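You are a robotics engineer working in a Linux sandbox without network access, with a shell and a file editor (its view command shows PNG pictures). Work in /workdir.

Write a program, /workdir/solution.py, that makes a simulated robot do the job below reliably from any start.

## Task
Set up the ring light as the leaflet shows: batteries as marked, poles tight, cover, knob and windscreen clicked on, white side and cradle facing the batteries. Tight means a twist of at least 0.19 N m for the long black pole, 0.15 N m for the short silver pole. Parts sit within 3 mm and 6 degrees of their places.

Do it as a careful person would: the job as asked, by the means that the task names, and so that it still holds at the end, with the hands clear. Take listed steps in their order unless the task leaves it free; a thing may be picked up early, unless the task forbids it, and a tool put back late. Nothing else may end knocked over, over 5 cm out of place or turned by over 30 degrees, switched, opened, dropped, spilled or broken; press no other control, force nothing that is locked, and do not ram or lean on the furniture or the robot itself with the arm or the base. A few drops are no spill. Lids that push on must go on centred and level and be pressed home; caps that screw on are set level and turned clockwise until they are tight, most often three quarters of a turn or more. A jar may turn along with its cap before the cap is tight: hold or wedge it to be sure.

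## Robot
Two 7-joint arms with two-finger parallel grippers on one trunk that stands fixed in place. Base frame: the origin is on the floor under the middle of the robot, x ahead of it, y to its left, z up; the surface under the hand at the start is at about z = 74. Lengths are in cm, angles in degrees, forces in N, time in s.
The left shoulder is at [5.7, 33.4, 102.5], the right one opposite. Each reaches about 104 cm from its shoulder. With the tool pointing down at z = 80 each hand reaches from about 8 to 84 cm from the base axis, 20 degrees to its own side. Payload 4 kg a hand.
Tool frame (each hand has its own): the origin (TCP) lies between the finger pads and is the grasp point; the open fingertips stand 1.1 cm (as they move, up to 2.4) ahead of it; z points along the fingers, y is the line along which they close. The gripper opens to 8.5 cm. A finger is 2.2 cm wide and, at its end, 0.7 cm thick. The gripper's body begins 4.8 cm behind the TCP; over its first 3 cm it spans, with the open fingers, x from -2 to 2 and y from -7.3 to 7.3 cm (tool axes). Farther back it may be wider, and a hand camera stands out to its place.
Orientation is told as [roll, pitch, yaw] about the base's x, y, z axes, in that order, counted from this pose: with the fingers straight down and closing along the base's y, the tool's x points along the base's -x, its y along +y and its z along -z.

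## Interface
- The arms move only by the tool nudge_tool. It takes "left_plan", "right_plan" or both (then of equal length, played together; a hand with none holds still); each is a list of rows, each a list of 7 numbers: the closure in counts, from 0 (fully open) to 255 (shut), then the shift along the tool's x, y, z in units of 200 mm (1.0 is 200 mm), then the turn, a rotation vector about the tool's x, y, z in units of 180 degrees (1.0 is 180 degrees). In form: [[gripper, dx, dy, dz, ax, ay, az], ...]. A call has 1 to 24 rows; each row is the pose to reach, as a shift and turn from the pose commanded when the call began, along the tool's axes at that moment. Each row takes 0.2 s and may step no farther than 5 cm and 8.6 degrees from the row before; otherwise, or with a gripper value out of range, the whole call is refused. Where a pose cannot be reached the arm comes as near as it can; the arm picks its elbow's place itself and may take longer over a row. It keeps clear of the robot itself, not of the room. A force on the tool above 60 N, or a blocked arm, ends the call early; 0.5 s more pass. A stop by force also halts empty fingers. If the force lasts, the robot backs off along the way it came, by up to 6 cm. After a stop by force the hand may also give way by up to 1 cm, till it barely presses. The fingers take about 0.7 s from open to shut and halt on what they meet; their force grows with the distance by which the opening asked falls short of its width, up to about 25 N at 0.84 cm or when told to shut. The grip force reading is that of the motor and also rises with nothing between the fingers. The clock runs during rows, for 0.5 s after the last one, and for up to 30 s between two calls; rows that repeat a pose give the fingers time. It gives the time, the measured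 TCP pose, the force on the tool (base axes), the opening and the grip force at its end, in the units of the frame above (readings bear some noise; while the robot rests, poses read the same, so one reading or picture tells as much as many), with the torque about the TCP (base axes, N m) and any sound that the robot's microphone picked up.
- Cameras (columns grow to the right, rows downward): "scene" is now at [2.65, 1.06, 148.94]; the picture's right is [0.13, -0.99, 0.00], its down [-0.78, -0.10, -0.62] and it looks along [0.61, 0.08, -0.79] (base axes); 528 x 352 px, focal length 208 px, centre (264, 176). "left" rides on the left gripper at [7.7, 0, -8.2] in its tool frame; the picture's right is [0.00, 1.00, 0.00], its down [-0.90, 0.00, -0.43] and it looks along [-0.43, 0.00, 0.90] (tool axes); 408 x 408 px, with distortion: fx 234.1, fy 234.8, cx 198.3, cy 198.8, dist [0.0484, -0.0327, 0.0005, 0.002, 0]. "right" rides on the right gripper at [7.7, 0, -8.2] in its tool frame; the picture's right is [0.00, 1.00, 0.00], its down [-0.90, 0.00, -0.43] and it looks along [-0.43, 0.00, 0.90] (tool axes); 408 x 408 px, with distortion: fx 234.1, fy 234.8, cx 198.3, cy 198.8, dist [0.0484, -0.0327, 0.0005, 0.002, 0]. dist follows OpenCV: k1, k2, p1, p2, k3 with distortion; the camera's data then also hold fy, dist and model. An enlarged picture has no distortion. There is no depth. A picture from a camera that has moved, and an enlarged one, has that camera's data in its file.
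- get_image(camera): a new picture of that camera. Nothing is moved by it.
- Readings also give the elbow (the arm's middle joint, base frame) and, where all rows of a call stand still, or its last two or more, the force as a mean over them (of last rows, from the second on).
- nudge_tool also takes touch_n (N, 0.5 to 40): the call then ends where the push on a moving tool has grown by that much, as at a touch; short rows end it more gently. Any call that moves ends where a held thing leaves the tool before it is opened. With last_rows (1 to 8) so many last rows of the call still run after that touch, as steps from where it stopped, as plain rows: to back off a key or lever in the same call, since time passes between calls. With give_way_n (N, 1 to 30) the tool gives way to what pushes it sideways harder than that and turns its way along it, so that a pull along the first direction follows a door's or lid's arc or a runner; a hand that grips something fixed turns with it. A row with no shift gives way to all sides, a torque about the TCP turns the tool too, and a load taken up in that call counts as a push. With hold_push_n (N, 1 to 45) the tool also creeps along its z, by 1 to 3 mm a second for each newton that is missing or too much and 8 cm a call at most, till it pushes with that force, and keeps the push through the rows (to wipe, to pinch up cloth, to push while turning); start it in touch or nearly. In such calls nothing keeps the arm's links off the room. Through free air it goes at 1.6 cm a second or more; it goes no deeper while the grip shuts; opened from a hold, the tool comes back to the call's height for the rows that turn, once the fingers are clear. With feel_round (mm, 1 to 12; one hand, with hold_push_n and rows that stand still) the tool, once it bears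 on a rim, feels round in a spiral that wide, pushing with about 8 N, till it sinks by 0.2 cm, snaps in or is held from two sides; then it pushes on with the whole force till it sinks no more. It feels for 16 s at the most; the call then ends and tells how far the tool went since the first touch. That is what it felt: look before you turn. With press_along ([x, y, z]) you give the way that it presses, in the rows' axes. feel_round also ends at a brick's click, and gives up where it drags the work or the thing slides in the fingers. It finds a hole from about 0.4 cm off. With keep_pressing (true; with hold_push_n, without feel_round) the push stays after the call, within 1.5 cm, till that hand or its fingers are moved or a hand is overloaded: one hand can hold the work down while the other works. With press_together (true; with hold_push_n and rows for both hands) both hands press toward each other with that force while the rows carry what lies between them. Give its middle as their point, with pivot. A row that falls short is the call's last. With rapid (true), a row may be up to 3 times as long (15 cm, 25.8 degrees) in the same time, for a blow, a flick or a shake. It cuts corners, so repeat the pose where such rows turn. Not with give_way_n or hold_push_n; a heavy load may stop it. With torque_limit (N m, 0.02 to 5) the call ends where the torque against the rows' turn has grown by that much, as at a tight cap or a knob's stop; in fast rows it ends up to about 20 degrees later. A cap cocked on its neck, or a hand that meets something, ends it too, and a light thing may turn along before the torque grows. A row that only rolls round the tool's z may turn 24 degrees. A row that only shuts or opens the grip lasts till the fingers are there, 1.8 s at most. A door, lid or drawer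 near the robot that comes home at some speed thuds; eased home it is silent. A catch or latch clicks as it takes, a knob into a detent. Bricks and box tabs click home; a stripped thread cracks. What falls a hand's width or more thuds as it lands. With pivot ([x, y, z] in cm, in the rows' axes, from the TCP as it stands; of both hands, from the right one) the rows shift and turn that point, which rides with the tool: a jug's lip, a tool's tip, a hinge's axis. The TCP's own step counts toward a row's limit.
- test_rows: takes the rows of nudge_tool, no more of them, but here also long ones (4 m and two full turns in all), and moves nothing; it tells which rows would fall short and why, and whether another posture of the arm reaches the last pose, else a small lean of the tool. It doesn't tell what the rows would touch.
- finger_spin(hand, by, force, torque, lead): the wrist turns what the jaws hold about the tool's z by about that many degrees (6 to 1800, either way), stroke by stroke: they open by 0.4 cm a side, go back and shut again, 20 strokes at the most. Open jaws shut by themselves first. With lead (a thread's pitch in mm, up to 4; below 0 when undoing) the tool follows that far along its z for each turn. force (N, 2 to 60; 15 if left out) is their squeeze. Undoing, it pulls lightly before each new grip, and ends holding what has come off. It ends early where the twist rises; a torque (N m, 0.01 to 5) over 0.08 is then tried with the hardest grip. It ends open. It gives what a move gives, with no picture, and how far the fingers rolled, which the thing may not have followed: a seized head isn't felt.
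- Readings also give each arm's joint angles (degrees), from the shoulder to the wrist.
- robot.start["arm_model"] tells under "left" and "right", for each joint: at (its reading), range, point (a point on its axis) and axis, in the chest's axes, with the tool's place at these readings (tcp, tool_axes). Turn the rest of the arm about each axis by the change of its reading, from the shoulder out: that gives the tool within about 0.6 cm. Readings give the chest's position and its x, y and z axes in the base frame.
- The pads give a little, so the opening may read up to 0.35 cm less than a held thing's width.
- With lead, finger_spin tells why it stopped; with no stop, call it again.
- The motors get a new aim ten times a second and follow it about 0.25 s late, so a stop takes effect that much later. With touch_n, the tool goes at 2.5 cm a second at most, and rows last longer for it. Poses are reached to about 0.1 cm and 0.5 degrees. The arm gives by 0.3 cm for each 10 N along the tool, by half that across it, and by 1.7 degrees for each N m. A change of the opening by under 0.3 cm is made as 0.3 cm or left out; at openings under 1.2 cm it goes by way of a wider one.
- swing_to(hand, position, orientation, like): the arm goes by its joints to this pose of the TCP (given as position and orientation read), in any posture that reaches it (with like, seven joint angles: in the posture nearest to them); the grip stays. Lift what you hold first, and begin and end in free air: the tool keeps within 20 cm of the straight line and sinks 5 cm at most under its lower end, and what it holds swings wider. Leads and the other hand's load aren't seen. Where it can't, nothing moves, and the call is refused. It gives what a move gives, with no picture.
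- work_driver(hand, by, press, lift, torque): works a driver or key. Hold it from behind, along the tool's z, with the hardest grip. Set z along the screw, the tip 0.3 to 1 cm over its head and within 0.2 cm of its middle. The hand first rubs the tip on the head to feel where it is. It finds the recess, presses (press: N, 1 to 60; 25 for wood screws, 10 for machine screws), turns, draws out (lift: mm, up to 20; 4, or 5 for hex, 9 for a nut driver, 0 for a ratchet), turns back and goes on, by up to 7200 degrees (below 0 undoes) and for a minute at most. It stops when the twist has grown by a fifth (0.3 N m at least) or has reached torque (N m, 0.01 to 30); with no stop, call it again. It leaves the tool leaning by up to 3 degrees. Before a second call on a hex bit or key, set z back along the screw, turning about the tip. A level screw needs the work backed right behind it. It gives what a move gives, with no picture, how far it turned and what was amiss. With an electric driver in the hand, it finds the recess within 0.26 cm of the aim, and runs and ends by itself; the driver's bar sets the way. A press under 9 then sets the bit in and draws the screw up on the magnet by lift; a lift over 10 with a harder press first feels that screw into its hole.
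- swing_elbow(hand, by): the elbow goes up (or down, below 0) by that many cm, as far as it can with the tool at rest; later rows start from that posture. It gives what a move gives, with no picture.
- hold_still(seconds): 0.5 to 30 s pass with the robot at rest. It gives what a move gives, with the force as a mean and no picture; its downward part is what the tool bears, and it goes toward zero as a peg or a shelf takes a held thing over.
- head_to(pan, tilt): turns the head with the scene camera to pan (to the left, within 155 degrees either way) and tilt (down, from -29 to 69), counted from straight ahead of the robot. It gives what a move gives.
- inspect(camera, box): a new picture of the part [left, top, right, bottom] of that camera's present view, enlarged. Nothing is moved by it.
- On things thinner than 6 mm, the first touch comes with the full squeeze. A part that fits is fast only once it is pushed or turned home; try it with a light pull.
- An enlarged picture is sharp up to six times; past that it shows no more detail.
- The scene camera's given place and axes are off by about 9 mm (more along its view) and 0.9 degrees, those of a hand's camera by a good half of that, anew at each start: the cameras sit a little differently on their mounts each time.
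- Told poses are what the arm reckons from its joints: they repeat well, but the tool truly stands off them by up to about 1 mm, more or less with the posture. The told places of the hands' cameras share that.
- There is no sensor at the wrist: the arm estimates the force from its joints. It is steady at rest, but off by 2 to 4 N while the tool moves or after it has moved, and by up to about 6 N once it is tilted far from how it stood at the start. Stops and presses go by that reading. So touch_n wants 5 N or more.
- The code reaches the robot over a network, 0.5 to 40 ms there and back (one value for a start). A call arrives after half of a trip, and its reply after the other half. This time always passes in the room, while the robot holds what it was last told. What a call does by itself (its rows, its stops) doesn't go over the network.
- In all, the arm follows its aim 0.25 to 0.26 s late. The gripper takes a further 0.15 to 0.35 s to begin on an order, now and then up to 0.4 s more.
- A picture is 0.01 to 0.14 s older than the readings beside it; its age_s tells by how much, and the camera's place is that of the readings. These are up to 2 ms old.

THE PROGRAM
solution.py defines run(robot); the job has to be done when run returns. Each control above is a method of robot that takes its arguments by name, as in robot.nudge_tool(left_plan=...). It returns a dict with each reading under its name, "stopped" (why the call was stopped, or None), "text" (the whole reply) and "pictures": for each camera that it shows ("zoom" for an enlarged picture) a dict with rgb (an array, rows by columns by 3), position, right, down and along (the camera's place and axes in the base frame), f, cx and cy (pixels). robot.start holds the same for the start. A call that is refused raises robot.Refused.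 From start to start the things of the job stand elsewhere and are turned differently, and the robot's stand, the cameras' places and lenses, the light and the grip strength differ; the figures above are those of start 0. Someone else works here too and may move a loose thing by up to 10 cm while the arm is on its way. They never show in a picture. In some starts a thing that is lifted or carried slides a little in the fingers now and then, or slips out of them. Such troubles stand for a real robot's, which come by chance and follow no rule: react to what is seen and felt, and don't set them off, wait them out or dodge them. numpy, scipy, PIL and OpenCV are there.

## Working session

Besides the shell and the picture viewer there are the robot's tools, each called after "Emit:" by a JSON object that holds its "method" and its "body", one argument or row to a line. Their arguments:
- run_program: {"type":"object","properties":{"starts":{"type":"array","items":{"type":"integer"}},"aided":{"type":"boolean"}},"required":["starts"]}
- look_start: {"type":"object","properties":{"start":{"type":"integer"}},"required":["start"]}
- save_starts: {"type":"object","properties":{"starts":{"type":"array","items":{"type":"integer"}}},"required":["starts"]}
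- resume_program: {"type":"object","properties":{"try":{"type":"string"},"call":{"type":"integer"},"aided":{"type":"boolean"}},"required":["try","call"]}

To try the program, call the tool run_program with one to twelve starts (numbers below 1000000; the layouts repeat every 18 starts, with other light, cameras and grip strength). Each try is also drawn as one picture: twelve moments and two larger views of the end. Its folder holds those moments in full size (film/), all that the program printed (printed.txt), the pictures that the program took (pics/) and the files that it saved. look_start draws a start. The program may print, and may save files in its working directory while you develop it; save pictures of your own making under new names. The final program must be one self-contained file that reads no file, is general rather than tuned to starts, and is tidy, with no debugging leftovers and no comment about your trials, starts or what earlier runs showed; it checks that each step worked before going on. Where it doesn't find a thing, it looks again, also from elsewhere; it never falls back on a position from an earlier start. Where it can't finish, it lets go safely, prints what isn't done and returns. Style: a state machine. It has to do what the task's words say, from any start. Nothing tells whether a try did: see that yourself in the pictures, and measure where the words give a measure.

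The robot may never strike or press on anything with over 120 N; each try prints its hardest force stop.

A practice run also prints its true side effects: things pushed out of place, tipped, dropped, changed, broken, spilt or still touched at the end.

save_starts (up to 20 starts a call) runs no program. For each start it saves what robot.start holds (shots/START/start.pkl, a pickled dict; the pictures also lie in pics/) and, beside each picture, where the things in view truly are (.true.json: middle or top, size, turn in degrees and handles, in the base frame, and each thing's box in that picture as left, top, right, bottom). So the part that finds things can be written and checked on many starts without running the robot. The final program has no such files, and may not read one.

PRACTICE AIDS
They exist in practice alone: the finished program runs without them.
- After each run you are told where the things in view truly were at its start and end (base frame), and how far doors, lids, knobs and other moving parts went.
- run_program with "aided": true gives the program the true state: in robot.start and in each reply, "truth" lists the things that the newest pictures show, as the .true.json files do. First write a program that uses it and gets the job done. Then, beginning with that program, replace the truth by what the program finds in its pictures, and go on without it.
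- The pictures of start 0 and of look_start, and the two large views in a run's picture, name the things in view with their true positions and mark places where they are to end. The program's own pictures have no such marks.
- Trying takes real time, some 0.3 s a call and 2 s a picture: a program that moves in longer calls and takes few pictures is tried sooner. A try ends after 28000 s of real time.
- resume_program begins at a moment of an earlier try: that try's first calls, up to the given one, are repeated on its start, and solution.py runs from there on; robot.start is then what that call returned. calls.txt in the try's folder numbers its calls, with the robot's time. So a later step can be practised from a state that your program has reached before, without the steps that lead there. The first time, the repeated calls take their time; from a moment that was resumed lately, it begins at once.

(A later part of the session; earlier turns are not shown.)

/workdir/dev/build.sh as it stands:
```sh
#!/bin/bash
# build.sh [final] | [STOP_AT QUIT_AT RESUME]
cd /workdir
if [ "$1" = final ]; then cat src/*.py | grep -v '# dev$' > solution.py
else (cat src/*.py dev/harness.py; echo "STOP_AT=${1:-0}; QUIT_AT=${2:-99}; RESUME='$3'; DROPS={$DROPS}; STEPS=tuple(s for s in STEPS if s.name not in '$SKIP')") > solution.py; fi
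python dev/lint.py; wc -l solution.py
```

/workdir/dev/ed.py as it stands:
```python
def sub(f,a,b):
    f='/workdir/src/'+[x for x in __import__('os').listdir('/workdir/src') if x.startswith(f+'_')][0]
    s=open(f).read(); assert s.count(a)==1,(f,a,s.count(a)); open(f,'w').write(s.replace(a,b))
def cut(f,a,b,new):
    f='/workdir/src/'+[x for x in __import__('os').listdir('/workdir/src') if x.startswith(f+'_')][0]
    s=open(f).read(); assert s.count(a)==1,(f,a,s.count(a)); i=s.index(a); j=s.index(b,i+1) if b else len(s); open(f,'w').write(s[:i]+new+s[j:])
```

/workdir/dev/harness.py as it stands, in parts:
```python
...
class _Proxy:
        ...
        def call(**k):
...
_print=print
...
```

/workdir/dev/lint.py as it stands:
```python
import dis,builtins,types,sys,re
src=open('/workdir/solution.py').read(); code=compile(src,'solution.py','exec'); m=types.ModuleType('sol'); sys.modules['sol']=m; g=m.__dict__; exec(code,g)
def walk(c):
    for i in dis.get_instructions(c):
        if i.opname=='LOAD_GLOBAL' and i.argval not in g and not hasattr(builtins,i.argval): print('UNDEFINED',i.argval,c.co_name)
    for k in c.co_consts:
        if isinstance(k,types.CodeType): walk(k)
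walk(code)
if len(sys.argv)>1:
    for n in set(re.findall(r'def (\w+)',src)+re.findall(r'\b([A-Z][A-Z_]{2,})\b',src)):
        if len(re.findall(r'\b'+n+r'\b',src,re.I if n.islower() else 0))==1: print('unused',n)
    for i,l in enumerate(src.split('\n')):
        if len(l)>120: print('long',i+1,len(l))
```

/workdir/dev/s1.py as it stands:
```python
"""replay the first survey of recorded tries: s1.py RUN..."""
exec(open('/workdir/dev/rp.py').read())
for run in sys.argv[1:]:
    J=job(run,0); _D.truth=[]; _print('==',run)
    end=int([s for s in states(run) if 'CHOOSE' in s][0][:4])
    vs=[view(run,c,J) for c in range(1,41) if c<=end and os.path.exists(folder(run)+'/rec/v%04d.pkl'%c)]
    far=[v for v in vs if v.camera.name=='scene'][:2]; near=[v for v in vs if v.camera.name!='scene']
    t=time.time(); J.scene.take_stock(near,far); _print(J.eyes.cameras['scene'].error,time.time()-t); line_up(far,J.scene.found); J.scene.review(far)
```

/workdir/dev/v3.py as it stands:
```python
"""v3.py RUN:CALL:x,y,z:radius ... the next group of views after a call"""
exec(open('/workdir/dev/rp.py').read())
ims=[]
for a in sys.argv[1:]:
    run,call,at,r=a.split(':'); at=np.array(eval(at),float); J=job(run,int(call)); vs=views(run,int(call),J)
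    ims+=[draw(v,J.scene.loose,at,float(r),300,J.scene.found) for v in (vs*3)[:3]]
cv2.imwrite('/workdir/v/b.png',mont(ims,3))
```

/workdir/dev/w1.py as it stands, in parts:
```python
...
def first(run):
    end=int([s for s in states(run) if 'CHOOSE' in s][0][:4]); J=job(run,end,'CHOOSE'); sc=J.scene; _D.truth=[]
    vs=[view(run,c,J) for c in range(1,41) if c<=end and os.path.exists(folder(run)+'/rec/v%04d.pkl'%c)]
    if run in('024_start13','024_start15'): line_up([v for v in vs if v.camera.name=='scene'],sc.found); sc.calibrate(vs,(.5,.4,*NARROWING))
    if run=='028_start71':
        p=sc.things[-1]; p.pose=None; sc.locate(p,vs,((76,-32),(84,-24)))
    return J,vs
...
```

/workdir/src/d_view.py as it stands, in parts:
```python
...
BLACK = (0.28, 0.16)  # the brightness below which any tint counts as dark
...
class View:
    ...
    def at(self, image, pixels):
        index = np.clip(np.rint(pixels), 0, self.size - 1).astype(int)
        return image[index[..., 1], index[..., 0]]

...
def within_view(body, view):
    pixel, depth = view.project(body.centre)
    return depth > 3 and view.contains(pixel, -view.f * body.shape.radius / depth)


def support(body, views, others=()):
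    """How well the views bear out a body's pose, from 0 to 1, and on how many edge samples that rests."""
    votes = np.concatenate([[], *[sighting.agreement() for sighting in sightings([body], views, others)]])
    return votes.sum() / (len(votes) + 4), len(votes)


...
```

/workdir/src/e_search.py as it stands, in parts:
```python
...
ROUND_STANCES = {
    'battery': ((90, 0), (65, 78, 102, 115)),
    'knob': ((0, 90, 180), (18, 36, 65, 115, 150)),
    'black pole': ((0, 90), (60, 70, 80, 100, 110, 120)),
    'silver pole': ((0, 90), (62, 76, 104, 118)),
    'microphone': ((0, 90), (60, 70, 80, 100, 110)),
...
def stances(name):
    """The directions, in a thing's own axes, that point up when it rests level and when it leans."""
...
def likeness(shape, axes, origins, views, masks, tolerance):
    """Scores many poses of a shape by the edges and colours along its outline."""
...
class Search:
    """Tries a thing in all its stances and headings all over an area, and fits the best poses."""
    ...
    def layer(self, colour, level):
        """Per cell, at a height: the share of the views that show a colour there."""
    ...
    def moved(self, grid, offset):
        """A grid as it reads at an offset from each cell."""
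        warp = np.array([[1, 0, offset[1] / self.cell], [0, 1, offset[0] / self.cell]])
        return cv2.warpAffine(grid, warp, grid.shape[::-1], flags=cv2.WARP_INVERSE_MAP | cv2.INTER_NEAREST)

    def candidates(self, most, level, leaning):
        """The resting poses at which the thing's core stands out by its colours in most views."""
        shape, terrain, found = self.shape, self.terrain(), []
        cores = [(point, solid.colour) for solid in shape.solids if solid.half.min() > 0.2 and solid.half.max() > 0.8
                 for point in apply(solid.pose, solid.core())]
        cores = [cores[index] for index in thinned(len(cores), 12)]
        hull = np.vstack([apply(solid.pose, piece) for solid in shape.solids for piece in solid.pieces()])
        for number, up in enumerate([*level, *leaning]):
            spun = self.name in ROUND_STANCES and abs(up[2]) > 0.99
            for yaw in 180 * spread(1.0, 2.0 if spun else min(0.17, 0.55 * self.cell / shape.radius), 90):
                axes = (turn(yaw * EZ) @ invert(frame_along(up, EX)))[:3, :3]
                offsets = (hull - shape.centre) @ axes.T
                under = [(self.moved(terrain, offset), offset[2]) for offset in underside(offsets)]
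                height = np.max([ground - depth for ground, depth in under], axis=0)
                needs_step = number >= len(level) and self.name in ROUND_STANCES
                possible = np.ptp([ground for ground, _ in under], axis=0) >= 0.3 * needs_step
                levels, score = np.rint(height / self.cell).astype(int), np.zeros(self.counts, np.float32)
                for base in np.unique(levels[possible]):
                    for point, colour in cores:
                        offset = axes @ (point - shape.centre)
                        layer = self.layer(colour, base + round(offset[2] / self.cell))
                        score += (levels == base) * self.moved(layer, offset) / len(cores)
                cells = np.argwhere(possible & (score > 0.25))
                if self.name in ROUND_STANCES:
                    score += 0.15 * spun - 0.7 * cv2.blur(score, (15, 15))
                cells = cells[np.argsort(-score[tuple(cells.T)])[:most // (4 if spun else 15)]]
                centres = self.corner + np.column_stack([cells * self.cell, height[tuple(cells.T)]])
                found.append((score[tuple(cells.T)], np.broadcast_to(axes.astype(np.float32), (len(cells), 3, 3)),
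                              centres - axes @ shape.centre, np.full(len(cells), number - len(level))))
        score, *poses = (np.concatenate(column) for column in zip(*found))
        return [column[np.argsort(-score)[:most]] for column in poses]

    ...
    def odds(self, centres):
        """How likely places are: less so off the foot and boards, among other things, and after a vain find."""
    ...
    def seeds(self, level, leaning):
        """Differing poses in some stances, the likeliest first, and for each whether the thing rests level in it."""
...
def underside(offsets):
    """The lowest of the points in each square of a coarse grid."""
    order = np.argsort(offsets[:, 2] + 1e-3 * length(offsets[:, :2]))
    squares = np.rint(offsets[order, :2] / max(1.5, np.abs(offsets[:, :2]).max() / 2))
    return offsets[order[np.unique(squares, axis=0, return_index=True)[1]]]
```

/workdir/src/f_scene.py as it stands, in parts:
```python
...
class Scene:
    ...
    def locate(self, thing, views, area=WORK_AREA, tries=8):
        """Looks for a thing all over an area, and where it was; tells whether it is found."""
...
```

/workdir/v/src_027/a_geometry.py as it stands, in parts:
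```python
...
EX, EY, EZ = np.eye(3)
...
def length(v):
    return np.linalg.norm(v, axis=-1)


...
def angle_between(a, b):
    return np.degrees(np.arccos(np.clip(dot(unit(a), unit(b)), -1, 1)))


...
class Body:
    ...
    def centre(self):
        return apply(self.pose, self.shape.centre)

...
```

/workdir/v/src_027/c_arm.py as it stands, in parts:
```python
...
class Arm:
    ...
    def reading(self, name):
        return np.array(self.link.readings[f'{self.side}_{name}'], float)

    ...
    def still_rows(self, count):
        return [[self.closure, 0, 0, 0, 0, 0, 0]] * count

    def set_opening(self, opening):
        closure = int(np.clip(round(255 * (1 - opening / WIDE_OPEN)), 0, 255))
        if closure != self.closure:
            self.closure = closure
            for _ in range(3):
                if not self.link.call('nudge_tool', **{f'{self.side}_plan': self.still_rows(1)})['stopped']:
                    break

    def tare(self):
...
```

```bash
cd /workdir && cat > /tmp/e.py <<'EOF'
exec(open('/workdir/dev/ed.py').read())
sub('c','''                if not self.link.call('nudge_tool', **{f'{self.side}_plan': self.still_rows(1)})['stopped']:
                    break
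''','''                stopped = self.link.call('nudge_tool', **{f'{self.side}_plan': self.still_rows(1)})['stopped']
                if not stopped and (self.opening < opening + 0.4 or self.reading('grasp_force') > 1):
                    break
''')
sub('c','''    def set_opening(self, opening):
''','''    def set_opening(self, opening):
        """Moves the fingers till they are there or press on something."""
''')
EOF
python /tmp/e.py; dev/build.sh 0 99; (python dev/s1.py 028_start71 > /tmp/a.txt & python dev/s1.py 028_start42 > /tmp/b.txt; wait); cat /tmp/a.txt /tmp/b.txt | cut -c1-120
```

```text
2578 solution.py
== 028_start71
  adopt foot [0.62 0.42 0.38 0.35 0.32] [68.34  7.24 77.77] yaw -89.6 tilt 0.1
  adopt board [0.57 0.57 0.56 0.56 0.37] [66.45 32.25 74.57] yaw 100.2 tilt 0.1
  adopt board [0.56 0.56 0.37 0.37 0.32] [ 66.98 -19.32  74.55] yaw -96.2 tilt 0.1
  line up 1.1 1.14 [ 0.   0.  -1.   0.6 -0.  -1. ]
  adopt ring [0.57 0.53 0.27 0.26 0.25] [ 73.11 -22.99  84.4 ] yaw -96.2 tilt 0.0
  adopt cradle [0.49 0.46 0.46 0.35 0.33] [ 60.9  -26.24  79.58] yaw -96.2 tilt 0.0
  adopt crossbar [0.7  0.7  0.65 0.65 0.53] [72.84 33.36 76.3 ] yaw 100.1 tilt 0.0
  adopt cover [0.55 0.55 0.52 0.52 0.34] [59.29 24.63 76.75] yaw 112.6 tilt 0.0
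  adopt windscreen [0.57 0.54 0.39 0.39 0.38] [ 66.91 -22.74  76.99] yaw 15.7 tilt 0.0
  adopt knob [0.61 0.59 0.59 0.58 0.57] [54.54 32.56 75.2 ] yaw -164.5 tilt 90.0
  adopt battery [0.56 0.56 0.53 0.52 0.46] [66.16 34.35 75.81] yaw 96.4 tilt 90.0
  adopt battery [0.56 0.52 0.46 0.45 0.35] [60.29 49.06 74.7 ] yaw -33.5 tilt 90.0
  adopt battery [0.46 0.46 0.45 0.38 0.35] [78.05 44.44 74.63] yaw -75.8 tilt 91.4
  adopt black pole [0.69 0.65 0.62 0.58 0.36] [ 83.3  -24.46  75.25] yaw -9.9 tilt 90.0
  adopt microphone [0.6  0.57 0.57 0.45 0.39] [ 68.86 -16.72  79.33] yaw -11.2 tilt 0.0
  adopt silver pole [0.48 0.48 0.47 0.46 0.45] [87.28 -6.44 75.26] yaw 1.2 tilt 90.0
  polarity [9.24 9.25 8.6 ]
[ 0.69  0.4  -0.06  0.55 -0.36 -0.44] 50.671114921569824
  line up 6.04 6.04 [ 0.69  0.4  -0.06  0.55 -0.36 -0.44]
== 028_start42
  adopt foot [0.48 0.38 0.35 0.33 0.32] [67.47 11.89 77.78] yaw -71.9 tilt 0.1
  adopt board [0.6  0.6  0.59 0.59 0.39] [ 64.29 -12.33  74.57] yaw 90.5 tilt 0.1
  adopt board [0.6  0.6  0.44 0.44 0.39] [67.51 37.02 74.57] yaw -91.9 tilt 0.1
  line up 0.54 1.14 [ 0.   0.  -1.  -0.6 -1.5  0. ]
  adopt ring [0.63 0.59 0.25 0.25 0.24] [ 70.82 -15.22  84.42] yaw -89.4 tilt 0.0
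  adopt cradle [0.56 0.52 0.4  0.37 0.27] [ 59.08 -19.89  79.61] yaw -89.1 tilt 0.0
  adopt crossbar [0.71 0.71 0.67 0.66 0.49] [73.99 36.81 76.3 ] yaw -91.7 tilt 0.1
  adopt cover [0.54 0.54 0.5  0.5  0.33] [59.09 29.77 76.74] yaw -154.2 tilt 0.1
  adopt windscreen [0.72 0.7  0.46 0.44 0.44] [65.31 -8.49 77.01] yaw 5.1 tilt 0.0
  adopt knob [0.66 0.66 0.66 0.65 0.59] [55.96 39.83 75.33] yaw -17.0 tilt 38.1
  adopt battery [0.55 0.55 0.53 0.52 0.51] [67.85 35.85 75.81] yaw 104.5 tilt 90.0
  adopt battery [0.55 0.52 0.51 0.49 0.35] [60.34 56.15 74.71] yaw -145.4 tilt 90.0
  adopt battery [0.52 0.49 0.36 0.32 0.27] [56.26 50.92 74.69] yaw -104.1 tilt 90.0
  adopt black pole [0.66 0.62 0.31 0.29 0.29] [ 66.92 -15.26  79.33] yaw -5.2 tilt 0.0
  adopt microphone [0.76 0.71 0.37 0.34 0.3 ] [ 54.87 -20.14  79.33] yaw 19.3 tilt 0.0
  adopt silver pole [0.71 0.67 0.62 0.62 0.58] [ 78.76 -20.38  75.25] yaw 15.5 tilt 90.0
  polarity [12.67 13.48 13.59]
[-0.43  0.45  0.21 -0.42 -1.36 -0.07] 39.629271030426025
  line up 6.02 6.02 [-0.43  0.45  0.21 -0.42 -1.36 -0.07]
```

```bash
cd /workdir && cat > dev/w8.py <<'EOF'
exec(open('/workdir/dev/w1.py').read())
run='028_start71'; J,vs=first(run); sc=J.scene; p=sc.things[-1]; _print(p.centre)
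kn=[o for o in sc.found if o is not p]; S=Search(p.name,vs,kn)
_print([(v.camera.name,v.pose[:3,3].round().tolist(),*np.round(support(p,[v],kn),2).tolist()) for v in vs if within_view(p,v)])
ax,o,st=S.candidates(12000,*stances(p.name)); c=o+ax@S.shape.centre; d=length(c-p.centre); good=(d<.7)&(ax[:,:,2]@p.pose[:3,2]>.95)
_print('rank',np.flatnonzero(good),len(d),np.flatnonzero(d<2)[:5])
sc_=likeness(S.shape,ax,o,vs,S.masks,.36); od=S.odds(c); _print(sc_[good],np.sort(sc_*od)[::-1][[0,10,100,1000]], (od<.8).mean())
_print(likeness(S.shape,p.pose[None,:3,:3],p.pose[None,:3,3],vs,S.masks,.36))
for i,(pose,l) in zip(range(24),S.seeds(*stances(p.name))): _print(i,p.at(pose).centre.round(),end='; ')
L=S.layer('metal',2); i,j=np.rint((p.centre-S.corner)[:2]/S.cell).astype(int); _print(); _print(L[i-6:i+7,j-4:j+5])
EOF
python dev/w8.py
```

```text
[ 80.03 -27.46  76.08]
[('left', [33.0, 21.0, 119.0], 0.46, 8.0), ('right', [26.0, -54.0, 114.0], 0.0, 0.0), ('left', [62.0, 61.0, 110.0], 0.0, 0.0), ('left', [37.0, 65.0, 115.0], 0.66, 20.0), ('right', [61.0, -27.0, 109.0], 0.5, 21.0), ('right', [78.0, -12.0, 110.0], 0.6, 60.0), ('right', [57.0, 11.0, 109.0], 0.44, 13.0), ('right', [38.0, -31.0, 114.0], 0.37, 12.0), ('scene', [3.0, 1.0, 150.0], 0.5, 12.0)]
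rank [  563  1373  1458  1568  1702  2019  5473  5618  7045  8052 10592 11701] 12000 [176 207 215 220 249]
[0.45 0.5  0.43 0.52 0.45 0.42 0.45 0.51 0.49 0.51 0.51 0.46] [0.52 0.5  0.43 0.33] 0.571
[0.53]
0 [ 80. -27.  76.]; 1 [ 80. -26.  77.]; 2 [ 80. -27.  76.]; 3 [87. -7. 75.]; 4 [ 80. -26.  76.]; 5 [ 78. -25.  76.]; 6 [63. 13. 77.]; 7 [56. 20. 75.]; 8 [ 78. -26.  79.]; 9 [ 78. -26.  76.]; 10 [54. 31. 76.]; 11 [63. 13. 77.]; 12 [ 80. -28.  76.]; 13 [87. -6. 78.]; 14 [ 83. -26.  75.]; 15 [75. 22. 77.]; 16 [75. 33. 76.]; 17 [53. 32. 78.]; 18 [ 78. -23.  75.]; 19 [ 78. -26.  76.]; 20 [74. 44. 76.]; 21 [57. 31. 79.]; 22 [ 81. -29.  75.]; 23 [75. 22. 77.]; 
[[0.71 0.95 1.01 0.7  0.58 0.8  1.05 1.05 0.96]
 [0.64 0.84 1.   1.04 1.09 1.22 1.2  1.16 1.17]
 [0.96 0.99 1.04 1.05 1.23 1.24 1.14 1.08 1.09]
 [0.93 1.07 1.18 1.05 1.09 1.23 1.15 1.11 1.11]
 [0.95 0.98 0.89 1.08 1.16 1.16 1.16 1.14 1.02]
 [0.85 0.92 0.9  0.92 1.01 1.12 1.07 0.98 1.05]
 [0.85 1.03 1.12 0.96 1.02 1.03 1.07 1.11 0.  ]
 [0.8  1.03 1.15 1.08 0.96 0.94 0.99 1.04 0.  ]
 [0.95 1.08 1.15 1.13 1.12 0.99 0.99 1.01 0.  ]
 [0.97 1.13 1.19 1.19 1.18 1.1  1.03 1.02 0.  ]
 [0.99 1.1  1.18 1.22 1.16 1.1  1.02 0.89 0.  ]
 [1.   1.1  1.19 1.18 1.17 1.08 1.07 0.61 0.  ]
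 [0.98 1.03 1.14 1.21 1.18 1.08 1.   0.   0.  ]]
```

```bash
cd /workdir && cat > /tmp/e.py <<'EOF'
exec(open('/workdir/dev/ed.py').read())
sub('e','''                under = [(self.moved(terrain, offset), offset[2]) for offset in underside(offsets)]
                height = np.max([ground - depth for ground, depth in under], axis=0)
                needs_step = number >= len(level) and self.name in ROUND_STANCES
''','''                feet = [offsets[:, 2].min() * EZ] if is_round and not needs_step else underside(offsets)
                under = [(self.moved(terrain, offset), offset[2]) for offset in feet]
                height = np.max([ground - depth for ground, depth in under], axis=0)
''')
sub('e','''        for number, up in enumerate([*level, *leaning]):
            spun = self.name in ROUND_STANCES and abs(up[2]) > 0.99
''','''        is_round = self.name in ROUND_STANCES
        for number, up in enumerate([*level, *leaning]):
            spun, needs_step = is_round and abs(up[2]) > 0.99, is_round and number >= len(level)
''')
sub('e','''                if self.name in ROUND_STANCES:
                    score += 0.15''','''                if is_round:
                    score += 0.15''')
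EOF
python /tmp/e.py; cat > dev/w9.py <<'EOF'
"""search all round parts anew in first surveys; report deviations from the recorded finds"""
exec(open('/workdir/dev/w1.py').read())
for f in sorted(glob.glob('v/ds/0*.pkl'),reverse=True)[int(sys.argv[1]):int(sys.argv[2]):2]:
    run=os.path.basename(f)[:-4]; J,vs=first(run); sc=J.scene; sc.fixtures=[]; out=run
    parts=[p for p in sc.things if p.name in ROUND_STANCES]; old=[p.at(p.pose) for p in parts]
    for p in parts: p.pose=None
    for p in parts:
        ok=sc.locate(p,vs); e=ok and min(length(o.centre-p.centre)+angle_between(o.pose[:3,2],p.pose[:3,2])/30 for o in old if o.name==p.name)
        out+=' %s %.2f%s'%(p.name[:3],sc.credits[p],' MISSING' if not ok else ' DIFF %.1f %s'%(e,p.centre) if e>.35 else '')
    _print(out,p.centre,flush=True)
EOF
time (python dev/w9.py 0 22 > /tmp/a.txt & python dev/w9.py 1 22 > /tmp/b.txt; wait); cat /tmp/a.txt /tmp/b.txt
```

```text
028_start71 win 0.58 kno 0.60 bat 0.55 bat 0.55 bat 0.46 bla 0.81 mic 0.65 sil 0.71 [ 80.37 -27.81  75.25]
028_start61 win 0.56 kno 0.62 bat 0.48 bat 0.48 bat 0.47 bla 0.56 mic 0.64 sil 0.74 [ 55.76 -42.74  78.58]
028_start42 win 0.65 kno 0.65 bat 0.55 bat 0.54 bat 0.51 bla 0.64 mic 0.73 sil 0.71 [ 78.75 -20.31  75.25]
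026_start35 win 0.60 kno 0.60 bat 0.49 bat 0.48 bat 0.43 bla 0.83 mic 0.68 sil 0.70 [ 80.47 -27.96  75.25]
026_start33 win 0.59 kno 0.61 bat 0.55 bat 0.55 bat 0.48 bla 0.79 mic 0.66 sil 0.72 [ 58.67 -24.3   78.63]
026_start24 win 0.68 kno 0.65 bat 0.55 bat 0.49 bat 0.49 bla 0.65 mic 0.77 sil 0.71 [ 78.88 -20.43  75.25]
025_start29 win 0.66 kno 0.57 bat 0.52 bat 0.49 bat 0.45 bla 0.65 mic 0.62 sil 0.80 [ 82.07 -23.48  77.51]
025_start25 win 0.62 kno 0.62 bat 0.54 bat 0.51 bat 0.51 bla 0.57 mic 0.66 sil 0.75 [ 55.75 -42.76  78.66]
025_start15 win 0.53 kno 0.55 bat 0.52 bat 0.52 bat 0.48 bla 0.66 mic 0.65 sil 0.68 [ 58.59 -24.35  78.58]
024_start7 win 0.59 kno 0.58 bat 0.47 bat 0.46 bat 0.45 bla 0.56 mic 0.63 sil 0.76 [ 55.79 -42.7   78.57]
024_start13 win 0.45 kno 0.55 bat 0.46 bat 0.45 bat 0.44 bla 0.81 mic 0.64 sil 0.72 [ 72.36 -13.94  78.61]
028_start67 win 0.51 kno 0.65 bat 0.55 bat 0.54 bat 0.51 bla 0.85 mic 0.66 sil 0.77 [ 72.3  -14.01  78.68]
028_start45 win 0.59 kno 0.63 bat 0.62 bat 0.62 bat 0.51 bla 0.81 mic 0.77 sil 0.70 [ 61.06 -40.26  75.23]
028_start38 win 0.59 kno 0.53 bat 0.56 bat 0.46 bat 0.44 bla 0.84 mic 0.69 sil 0.73 [ 46.52 -24.63  78.61]
026_start34 win 0.58 kno 0.63 bat 0.49 bat 0.48 bat 0.36 bla 0.58 mic 0.67 sil 0.66 [ 53.35 -12.53  75.26]
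026_start31 win 0.47 kno 0.54 bat 0.44 bat 0.44 bat 0.41 bla 0.81 mic 0.63 sil 0.77 [ 72.32 -13.97  78.66]
026_start20 win 0.54 kno 0.52 bat 0.45 bat 0.44 bat 0.39 bla 0.79 mic 0.66 sil 0.70 [ 46.49 -24.6   78.57]
025_start27 win 0.53 kno 0.61 bat 0.58 bat 0.58 bat 0.51 bla 0.78 mic 0.75 sil 0.69 [ 61.1  -40.39  75.24]
025_start20 win 0.55 kno 0.50 bat 0.45 bat 0.43 bat 0.40 bla 0.79 mic 0.67 sil 0.72 [ 46.51 -24.6   78.58]
025_start13 win 0.45 kno 0.54 bat 0.45 bat 0.44 bat 0.43 bla 0.81 mic 0.63 sil 0.73 [ 72.34 -13.94  78.62]
024_start14 win 0.63 kno 0.55 bat 0.52 bat 0.50 bat 0.44 bla 0.57 mic 0.72 sil 0.72 [54.87 -3.19 78.59]
024_start11 win 0.63 kno 0.64 DIFF 0.4 [70.58 41.09 75.24] bat 0.59 bat 0.54 bat 0.52 bla 0.63 mic 0.62 sil 0.79 [ 82.05 -23.38  77.51]
real	4m58.154s
user	9m44.730s
sys	0m2.880s
```

```bash
cd /workdir && dev/build.sh 0 99; cp -r src v/src_029
```

```text
2579 solution.py
```

Emit:
{"method": "run_program", "body": {
  "starts": [60,89,65,70,54,57]
}}

```text
start 60: the program ran to its end; ended at 1618 s after 977 calls; force stops 0; side effects: none; picture: runs/029_start60/film.png
truly, at the start (base frame, cm): ring light foot middle [67.2, 12.4, 77.8], turned -74.0 degrees; crossbar middle [74.0, 36.8, 76.3], turned -92.0 degrees; small light ring middle [70.9, -15.2, 84.4], turned -89.0 degrees; phone cradle middle [59.2, -19.9, 79.6], turned -89.0 degrees; microphone middle [55.0, -20.1, 79.3], turned 20.0 degrees; battery middle [56.3, 50.8, 74.7], turned -103.0 degrees; battery middle [67.9, 35.8, 75.8], turned 104.0 degrees; battery middle [60.3, 56.1, 74.7], turned -145.0 degrees; battery cover middle [59.1, 29.7, 76.7], turned 26.0 degrees; dimmer knob middle [55.9, 39.8, 75.4], turned 69.0 degrees; long black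 pole middle [67.0, -15.3, 79.3], turned -1.0 degrees; short silver pole middle [78.9, -20.4, 75.3], turned 106.0 degrees; foam windscreen middle [65.4, -8.5, 77.0], turned -82.0 degrees; ring parts board middle [64.4, -12.3, 75.5], turned -89.0 degrees; battery parts board middle [67.5, 36.9, 74.9], turned -92.0 degrees
truly, at the end (base frame, cm): ring light foot middle [67.3, 12.4, 77.8], turned -74.0 degrees; crossbar middle [72.5, 14.0, 79.8], turned 106.0 degrees; small light ring middle [88.6, 20.9, 78.4], turned -80.0 degrees; phone cradle middle [69.3, 23.9, 83.5], turned -74.0 degrees; microphone middle [75.4, 3.9, 83.2], turned 17.0 degrees; battery middle [60.8, 13.2, 76.4], turned -74.0 degrees; battery middle [66.6, 14.8, 76.3], turned -74.0 degrees; battery middle [63.7, 14.0, 76.3], turned -74.0 degrees; battery cover middle [63.7, 14.0, 77.2], turned 106.0 degrees; dimmer knob middle [64.2, 6.8, 76.8], turned 96.0 degrees; long black pole middle [72.5, 13.9, 84.4], turned -113.0 degrees; short silver pole middle [72.5, 13.9, 90.7], turned 84.0 degrees; foam windscreen middle [75.4, 3.9, 87.1], turned 55.0 degrees; ring parts board middle [64.4, -12.3, 75.5], turned -89.0 degrees
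halted 11

start 89: the program ran to its end; ended at 1019 s after 633 calls; force stops 0; side effects: none; picture: runs/029_start89/film.png
truly, at the start (base frame, cm): ring light foot middle [68.5, 7.0, 77.8], turned -90.0 degrees; crossbar middle [72.9, 33.3, 76.3], turned -80.0 degrees; small light ring middle [73.1, -23.0, 84.4], turned -96.0 degrees; phone cradle middle [60.9, -26.2, 79.6], turned -96.0 degrees; microphone middle [68.9, -16.7, 79.3], turned 72.0 degrees; battery middle [60.4, 49.0, 74.7], turned -34.0 degrees; battery middle [78.0, 44.4, 74.7], turned -77.0 degrees; battery middle [66.2, 34.3, 75.8], turned 96.0 degrees; battery cover middle [59.3, 24.6, 76.7], turned -67.0 degrees; dimmer knob middle [54.5, 32.5, 75.2], turned -75.0 degrees; long black pole middle [83.3, -24.5, 75.3], turned -100.0 degrees; short silver pole middle [80.4, -27.9, 75.3], turned -90.0 degrees; foam windscreen middle [66.9, -22.8, 77.0], turned 86.0 degrees; battery parts board middle [66.5, 32.2, 74.9], turned -80.0 degrees; ring parts board middle [67.0, -19.3, 75.5], turned -96.0 degrees
truly, at the end (base frame, cm): ring light foot middle [64.5, 8.3, 77.8], turned -90.0 degrees; crossbar middle [70.0, 8.3, 79.8], turned -90.0 degrees; small light ring middle [70.0, 8.3, 101.5], turned -90.0 degrees; phone cradle middle [69.6, 18.8, 83.5], turned -90.0 degrees; microphone middle [70.0, -2.1, 83.2], turned 90.0 degrees; battery middle [61.5, 10.8, 76.4], turned -90.0 degrees; battery middle [58.5, 10.8, 76.3], turned -90.0 degrees; battery middle [64.5, 10.8, 76.3], turned -90.0 degrees; battery cover middle [61.5, 10.8, 77.2], turned -90.0 degrees; dimmer knob middle [60.0, 3.8, 76.8], turned 127.0 degrees; long black pole middle [70.0, 8.3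, 84.4], turned -68.0 degrees; short silver pole middle [70.0, 8.3, 90.7], turned -42.0 degrees; foam windscreen middle [70.0, -2.1, 87.1], turned 72.0 degrees
The ring light is set up.

start 65: the program ran to its end; ended at 1125 s after 706 calls; force stops 0; side effects: none; picture: runs/029_start65/film.png
truly, at the start (base frame, cm): ring light foot middle [64.7, 2.8, 77.8], turned 1.0 degrees; crossbar middle [77.5, 23.6, 76.3], turned 91.0 degrees; small light ring middle [76.6, -26.0, 84.4], turned -93.0 degrees; phone cradle middle [64.6, -29.8, 79.6], turned -93.0 degrees; microphone middle [73.8, -5.5, 75.0], turned -4.0 degrees; battery middle [73.6, 43.3, 74.7], turned -138.0 degrees; battery middle [71.7, 29.8, 75.8], turned -21.0 degrees; battery middle [65.8, 27.2, 75.8], turned 119.0 degrees; battery cover middle [66.1, 20.1, 76.7], turned -93.0 degrees; dimmer knob middle [70.5, 41.2, 75.3], turned -22.0 degrees; long black pole middle [71.9, -28.5, 79.3], turned 131.0 degrees; short silver pole middle [82.1, -23.4, 77.5], turned -167.0 degrees; foam windscreen middle [71.9, -22.7, 77.0], turned -24.0 degrees; battery parts board middle [70.9, 26.9, 74.9], turned -93.0 degrees
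truly, at the end (base frame, cm): ring light foot middle [64.7, 2.8, 77.8], turned 1.0 degrees; crossbar middle [64.7, 8.3, 79.8], turned -179.0 degrees; small light ring middle [64.7, 8.3, 101.5], turned 1.0 degrees; phone cradle middle [54.1, 7.9, 83.5], turned 1.0 degrees; microphone middle [75.2, 8.4, 83.2], turned -87.0 degrees; battery middle [62.2, -0.2, 76.3], turned 1.0 degrees; battery middle [62.2, 2.8, 76.3], turned 1.0 degrees; battery middle [62.3, -3.2, 76.3], turned 0.0 degrees; battery cover middle [62.2, -0.2, 77.2], turned -179.0 degrees; dimmer knob middle [69.3, -1.6, 76.8], turned -140.0 degrees; long black pole middle [64.7, 8.3, 84.4], turned -143.0 degrees; short silver pole middle [64.7, 8.3, 90.7], turned -139.0 degrees; foam windscreen middle [75.2, 8.4, 87.1], turned -46.0 degrees
The ring light is set up.

start 70: the program ran to its end; ended at 1060 s after 668 calls; force stops 0; side effects: none; picture: runs/029_start70/film.png
truly, at the start (base frame, cm): ring light foot middle [68.5, -3.0, 77.8], turned -90.0 degrees; crossbar middle [71.4, 21.3, 76.3], turned -94.0 degrees; small light ring middle [72.8, -31.9, 84.4], turned -91.0 degrees; phone cradle middle [60.9, -36.2, 79.6], turned -91.0 degrees; microphone middle [81.2, -33.1, 75.1], turned -83.0 degrees; battery middle [77.9, 23.1, 74.7], turned -112.0 degrees; battery middle [63.8, 42.0, 74.7], turned -14.0 degrees; battery middle [65.0, 22.2, 75.8], turned 119.0 degrees; battery cover middle [62.9, 14.0, 76.7], turned 99.0 degrees; dimmer knob middle [55.4, 27.1, 76.0], turned -111.0 degrees; long black pole middle [61.9, -21.9, 79.3], turned -100.0 degrees; short silver pole middle [53.3, -12.5, 75.3], turned -136.0 degrees; foam windscreen middle [69.4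, -12.4, 75.7], turned 172.0 degrees; battery parts board middle [64.9, 21.8, 74.9], turned -94.0 degrees; ring parts board middle [66.3, -28.8, 75.5], turned -91.0 degrees
truly, at the end (base frame, cm): ring light foot middle [63.6, -3.3, 77.8], turned -90.0 degrees; crossbar middle [69.1, -3.3, 79.8], turned -90.0 degrees; small light ring middle [69.2, -3.3, 101.5], turned -89.0 degrees; phone cradle middle [68.9, 7.2, 83.5], turned -90.0 degrees; microphone middle [69.1, -13.8, 83.2], turned 180.0 degrees; battery middle [57.6, -0.8, 76.3], turned -89.0 degrees; battery middle [63.6, -0.8, 76.3], turned -90.0 degrees; battery middle [60.6, -0.8, 76.4], turned -90.0 degrees; battery cover middle [60.6, -0.8, 77.2], turned 90.0 degrees; dimmer knob middle [59.1, -7.8, 76.8], turned -149.0 degrees; long black pole middle [69.1, -3.3, 84.4], turned -99.0 degrees; short silver pole middle [69.1, -3.3, 90.7], turned -150.0 degrees; foam windscreen middle [69.1, -13.8, 87.1], turned 27.0 degrees; ring parts board middle [66.3, -28.7, 75.5], turned -91.0 degrees
The ring light is set up.

start 54: the program ran to its end; ended at 934 s after 576 calls; force stops 0; side effects: none; picture: runs/029_start54/film.png
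truly, at the start (base frame, cm): ring light foot middle [58.5, 7.0, 77.8], turned -90.0 degrees; crossbar middle [60.6, 31.3, 76.3], turned -90.0 degrees; small light ring middle [64.3, -22.5, 84.4], turned -74.0 degrees; phone cradle middle [54.2, -30.1, 79.6], turned -74.0 degrees; microphone middle [61.3, -24.8, 79.3], turned 111.0 degrees; battery middle [53.5, 15.3, 74.7], turned -180.0 degrees; battery middle [52.0, 50.1, 74.7], turned -11.0 degrees; battery middle [66.8, 21.9, 74.7], turned 95.0 degrees; battery cover middle [44.2, 25.5, 76.7], turned 168.0 degrees; dimmer knob middle [66.1, 40.4, 75.4], turned -6.0 degrees; long black pole middle [47.5, -24.2, 79.3], turned 108.0 degrees; short silver pole middle [71.7, -14.6, 75.3], turned -72.0 degrees; foam windscreen middle [48.5, -15.3, 77.0], turned 147.0 degrees; ring parts board middle [57.2, -21.4, 75.5], turned -74.0 degrees; battery parts board middle [54.1, 31.3, 74.9], turned -90.0 degrees
truly, at the end (base frame, cm): ring light foot middle [58.5, 7.0, 77.8], turned -90.0 degrees; crossbar middle [64.0, 6.9, 79.8], turned -90.0 degrees; small light ring middle [64.1, 7.0, 101.5], turned -90.0 degrees; phone cradle middle [63.7, 17.4, 83.5], turned -90.0 degrees; microphone middle [64.1, -3.6, 83.2], turned 89.0 degrees; battery middle [52.5, 9.5, 76.3], turned -90.0 degrees; battery middle [55.5, 9.5, 76.3], turned -91.0 degrees; battery middle [58.5, 9.5, 76.3], turned -90.0 degrees; battery cover middle [55.5, 9.5, 77.2], turned 90.0 degrees; dimmer knob middle [54.0, 2.5, 76.8], turned 33.0 degrees; long black pole middle [64.0, 7.0, 84.4], turned 107.0 degrees; short silver pole middle [64.0, 7.0, 90.7], turned -174.0 degrees; foam windscreen middle [64.1, -3.6, 87.1], turned -20.0 degrees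; ring parts board middle [57.2, -21.4, 75.5], turned -74.0 degrees; battery parts board middle [54.1, 31.3, 74.9], turned -90.0 degrees
The ring light is set up.

start 57: the program ran to its end; ended at 769 s after 486 calls; force stops 0; side effects: none; picture: runs/029_start57/film.png
truly, at the start (base frame, cm): ring light foot middle [63.5, -3.0, 77.8], turned -90.0 degrees; crossbar middle [69.8, 22.6, 76.3], turned -86.0 degrees; small light ring middle [68.6, -30.4, 84.4], turned -81.0 degrees; phone cradle middle [57.6, -36.7, 79.6], turned -81.0 degrees; microphone middle [62.9, -17.5, 79.3], turned 156.0 degrees; battery middle [63.8, 23.2, 75.8], turned 78.0 degrees; battery middle [49.7, 32.0, 74.7], turned 108.0 degrees; battery middle [54.5, 22.1, 75.8], turned -165.0 degrees; battery cover middle [60.2, 13.8, 76.7], turned -55.0 degrees; dimmer knob middle [57.2, 36.0, 75.4], turned -114.0 degrees; long black pole middle [50.0, -19.6, 79.3], turned 13.0 degrees; short silver pole middle [56.5, -20.3, 78.6], turned 40.0 degrees; foam windscreen middle [63.8, -40.5, 77.0], turned -89.0 degrees; battery parts board middle [63.3, 22.2, 74.9], turned -86.0 degrees; ring parts board middle [61.7, -28.4, 75.5], turned -81.0 degrees
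truly, at the end (base frame, cm): ring light foot middle [63.5, -3.0, 77.8], turned -90.0 degrees; crossbar middle [69.0, -3.0, 79.8], turned -90.0 degrees; small light ring middle [69.0, -3.0, 101.5], turned -90.0 degrees; phone cradle middle [68.8, 7.4, 83.5], turned -90.0 degrees; microphone middle [69.1, -13.5, 83.2], turned 179.0 degrees; battery middle [63.5, -0.5, 76.3], turned -90.0 degrees; battery middle [57.5, -0.5, 76.4], turned -91.0 degrees; battery middle [60.5, -0.5, 76.3], turned -90.0 degrees; battery cover middle [60.5, -0.5, 77.2], turned -90.0 degrees; dimmer knob middle [59.0, -7.5, 76.8], turned 176.0 degrees; long black pole middle [69.0, -3.0, 84.4], turned -3.0 degrees; short silver pole middle [69.0, -3.0, 90.7], turned 118.0 degrees; foam windscreen middle [69.1, -13.5, 87.1], turned 37.0 degrees; ring parts board middle [61.7, -28.4, 75.5], turned -81.0 degrees
The ring light is set up.
```

```bash
cd /workdir && ls runs | tail -20 && grep -n '!!' runs/029_*/log.txt | cut -c1-220
```

```text
026_start34
026_start35
027_start43
027_start47
027_start49
027_start51
027_start52
027_start53
028_start38
028_start42
028_start45
028_start61
028_start67
028_start71
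029_start54
029_start57
029_start60
029_start65
029_start70
029_start89
runs/029_start54/log.txt:653:!! The ring light is set up.
runs/029_start57/log.txt:560:!! The ring light is set up.
runs/029_start60/log.txt:702:!! check, ring: the ring is not in its seat
runs/029_start60/log.txt:752:!! choose, ring: not found: ring
runs/029_start60/log.txt:800:!! choose, ring: not found: ring
runs/029_start60/log.txt:848:!! halted 11
runs/029_start65/log.txt:56:!! approach, battery: the battery is not where it was
runs/029_start65/log.txt:656:!! align, ring: the ring has slid too far in the fingers
runs/029_start65/log.txt:757:!! The ring light is set up.
runs/029_start70/log.txt:713:!! The ring light is set up.
runs/029_start89/log.txt:671:!! The ring light is set up.
```

```bash
cd /workdir && wc -l src/* && cat dev/build.sh
```

```text
   338 src/a_geometry.py
   160 src/b_shapes.py
   211 src/c_arm.py
   294 src/d_view.py
   284 src/e_search.py
   228 src/f_scene.py
   144 src/g_motion.py
   362 src/h_grips.py
   467 src/i_job.py
  2488 total
#!/bin/bash
# build.sh [final] | [STOP_AT QUIT_AT RESUME]
cd /workdir
if [ "$1" = final ]; then cat src/*.py | grep -v '# dev$' > solution.py
else (cat src/*.py dev/harness.py; echo "STOP_AT=${1:-0}; QUIT_AT=${2:-99}; RESUME='$3'; DROPS={$DROPS}; STEPS=tuple(s for s in STEPS if s.name not in '$SKIP')") > solution.py; fi
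python dev/lint.py; wc -l solution.py
```

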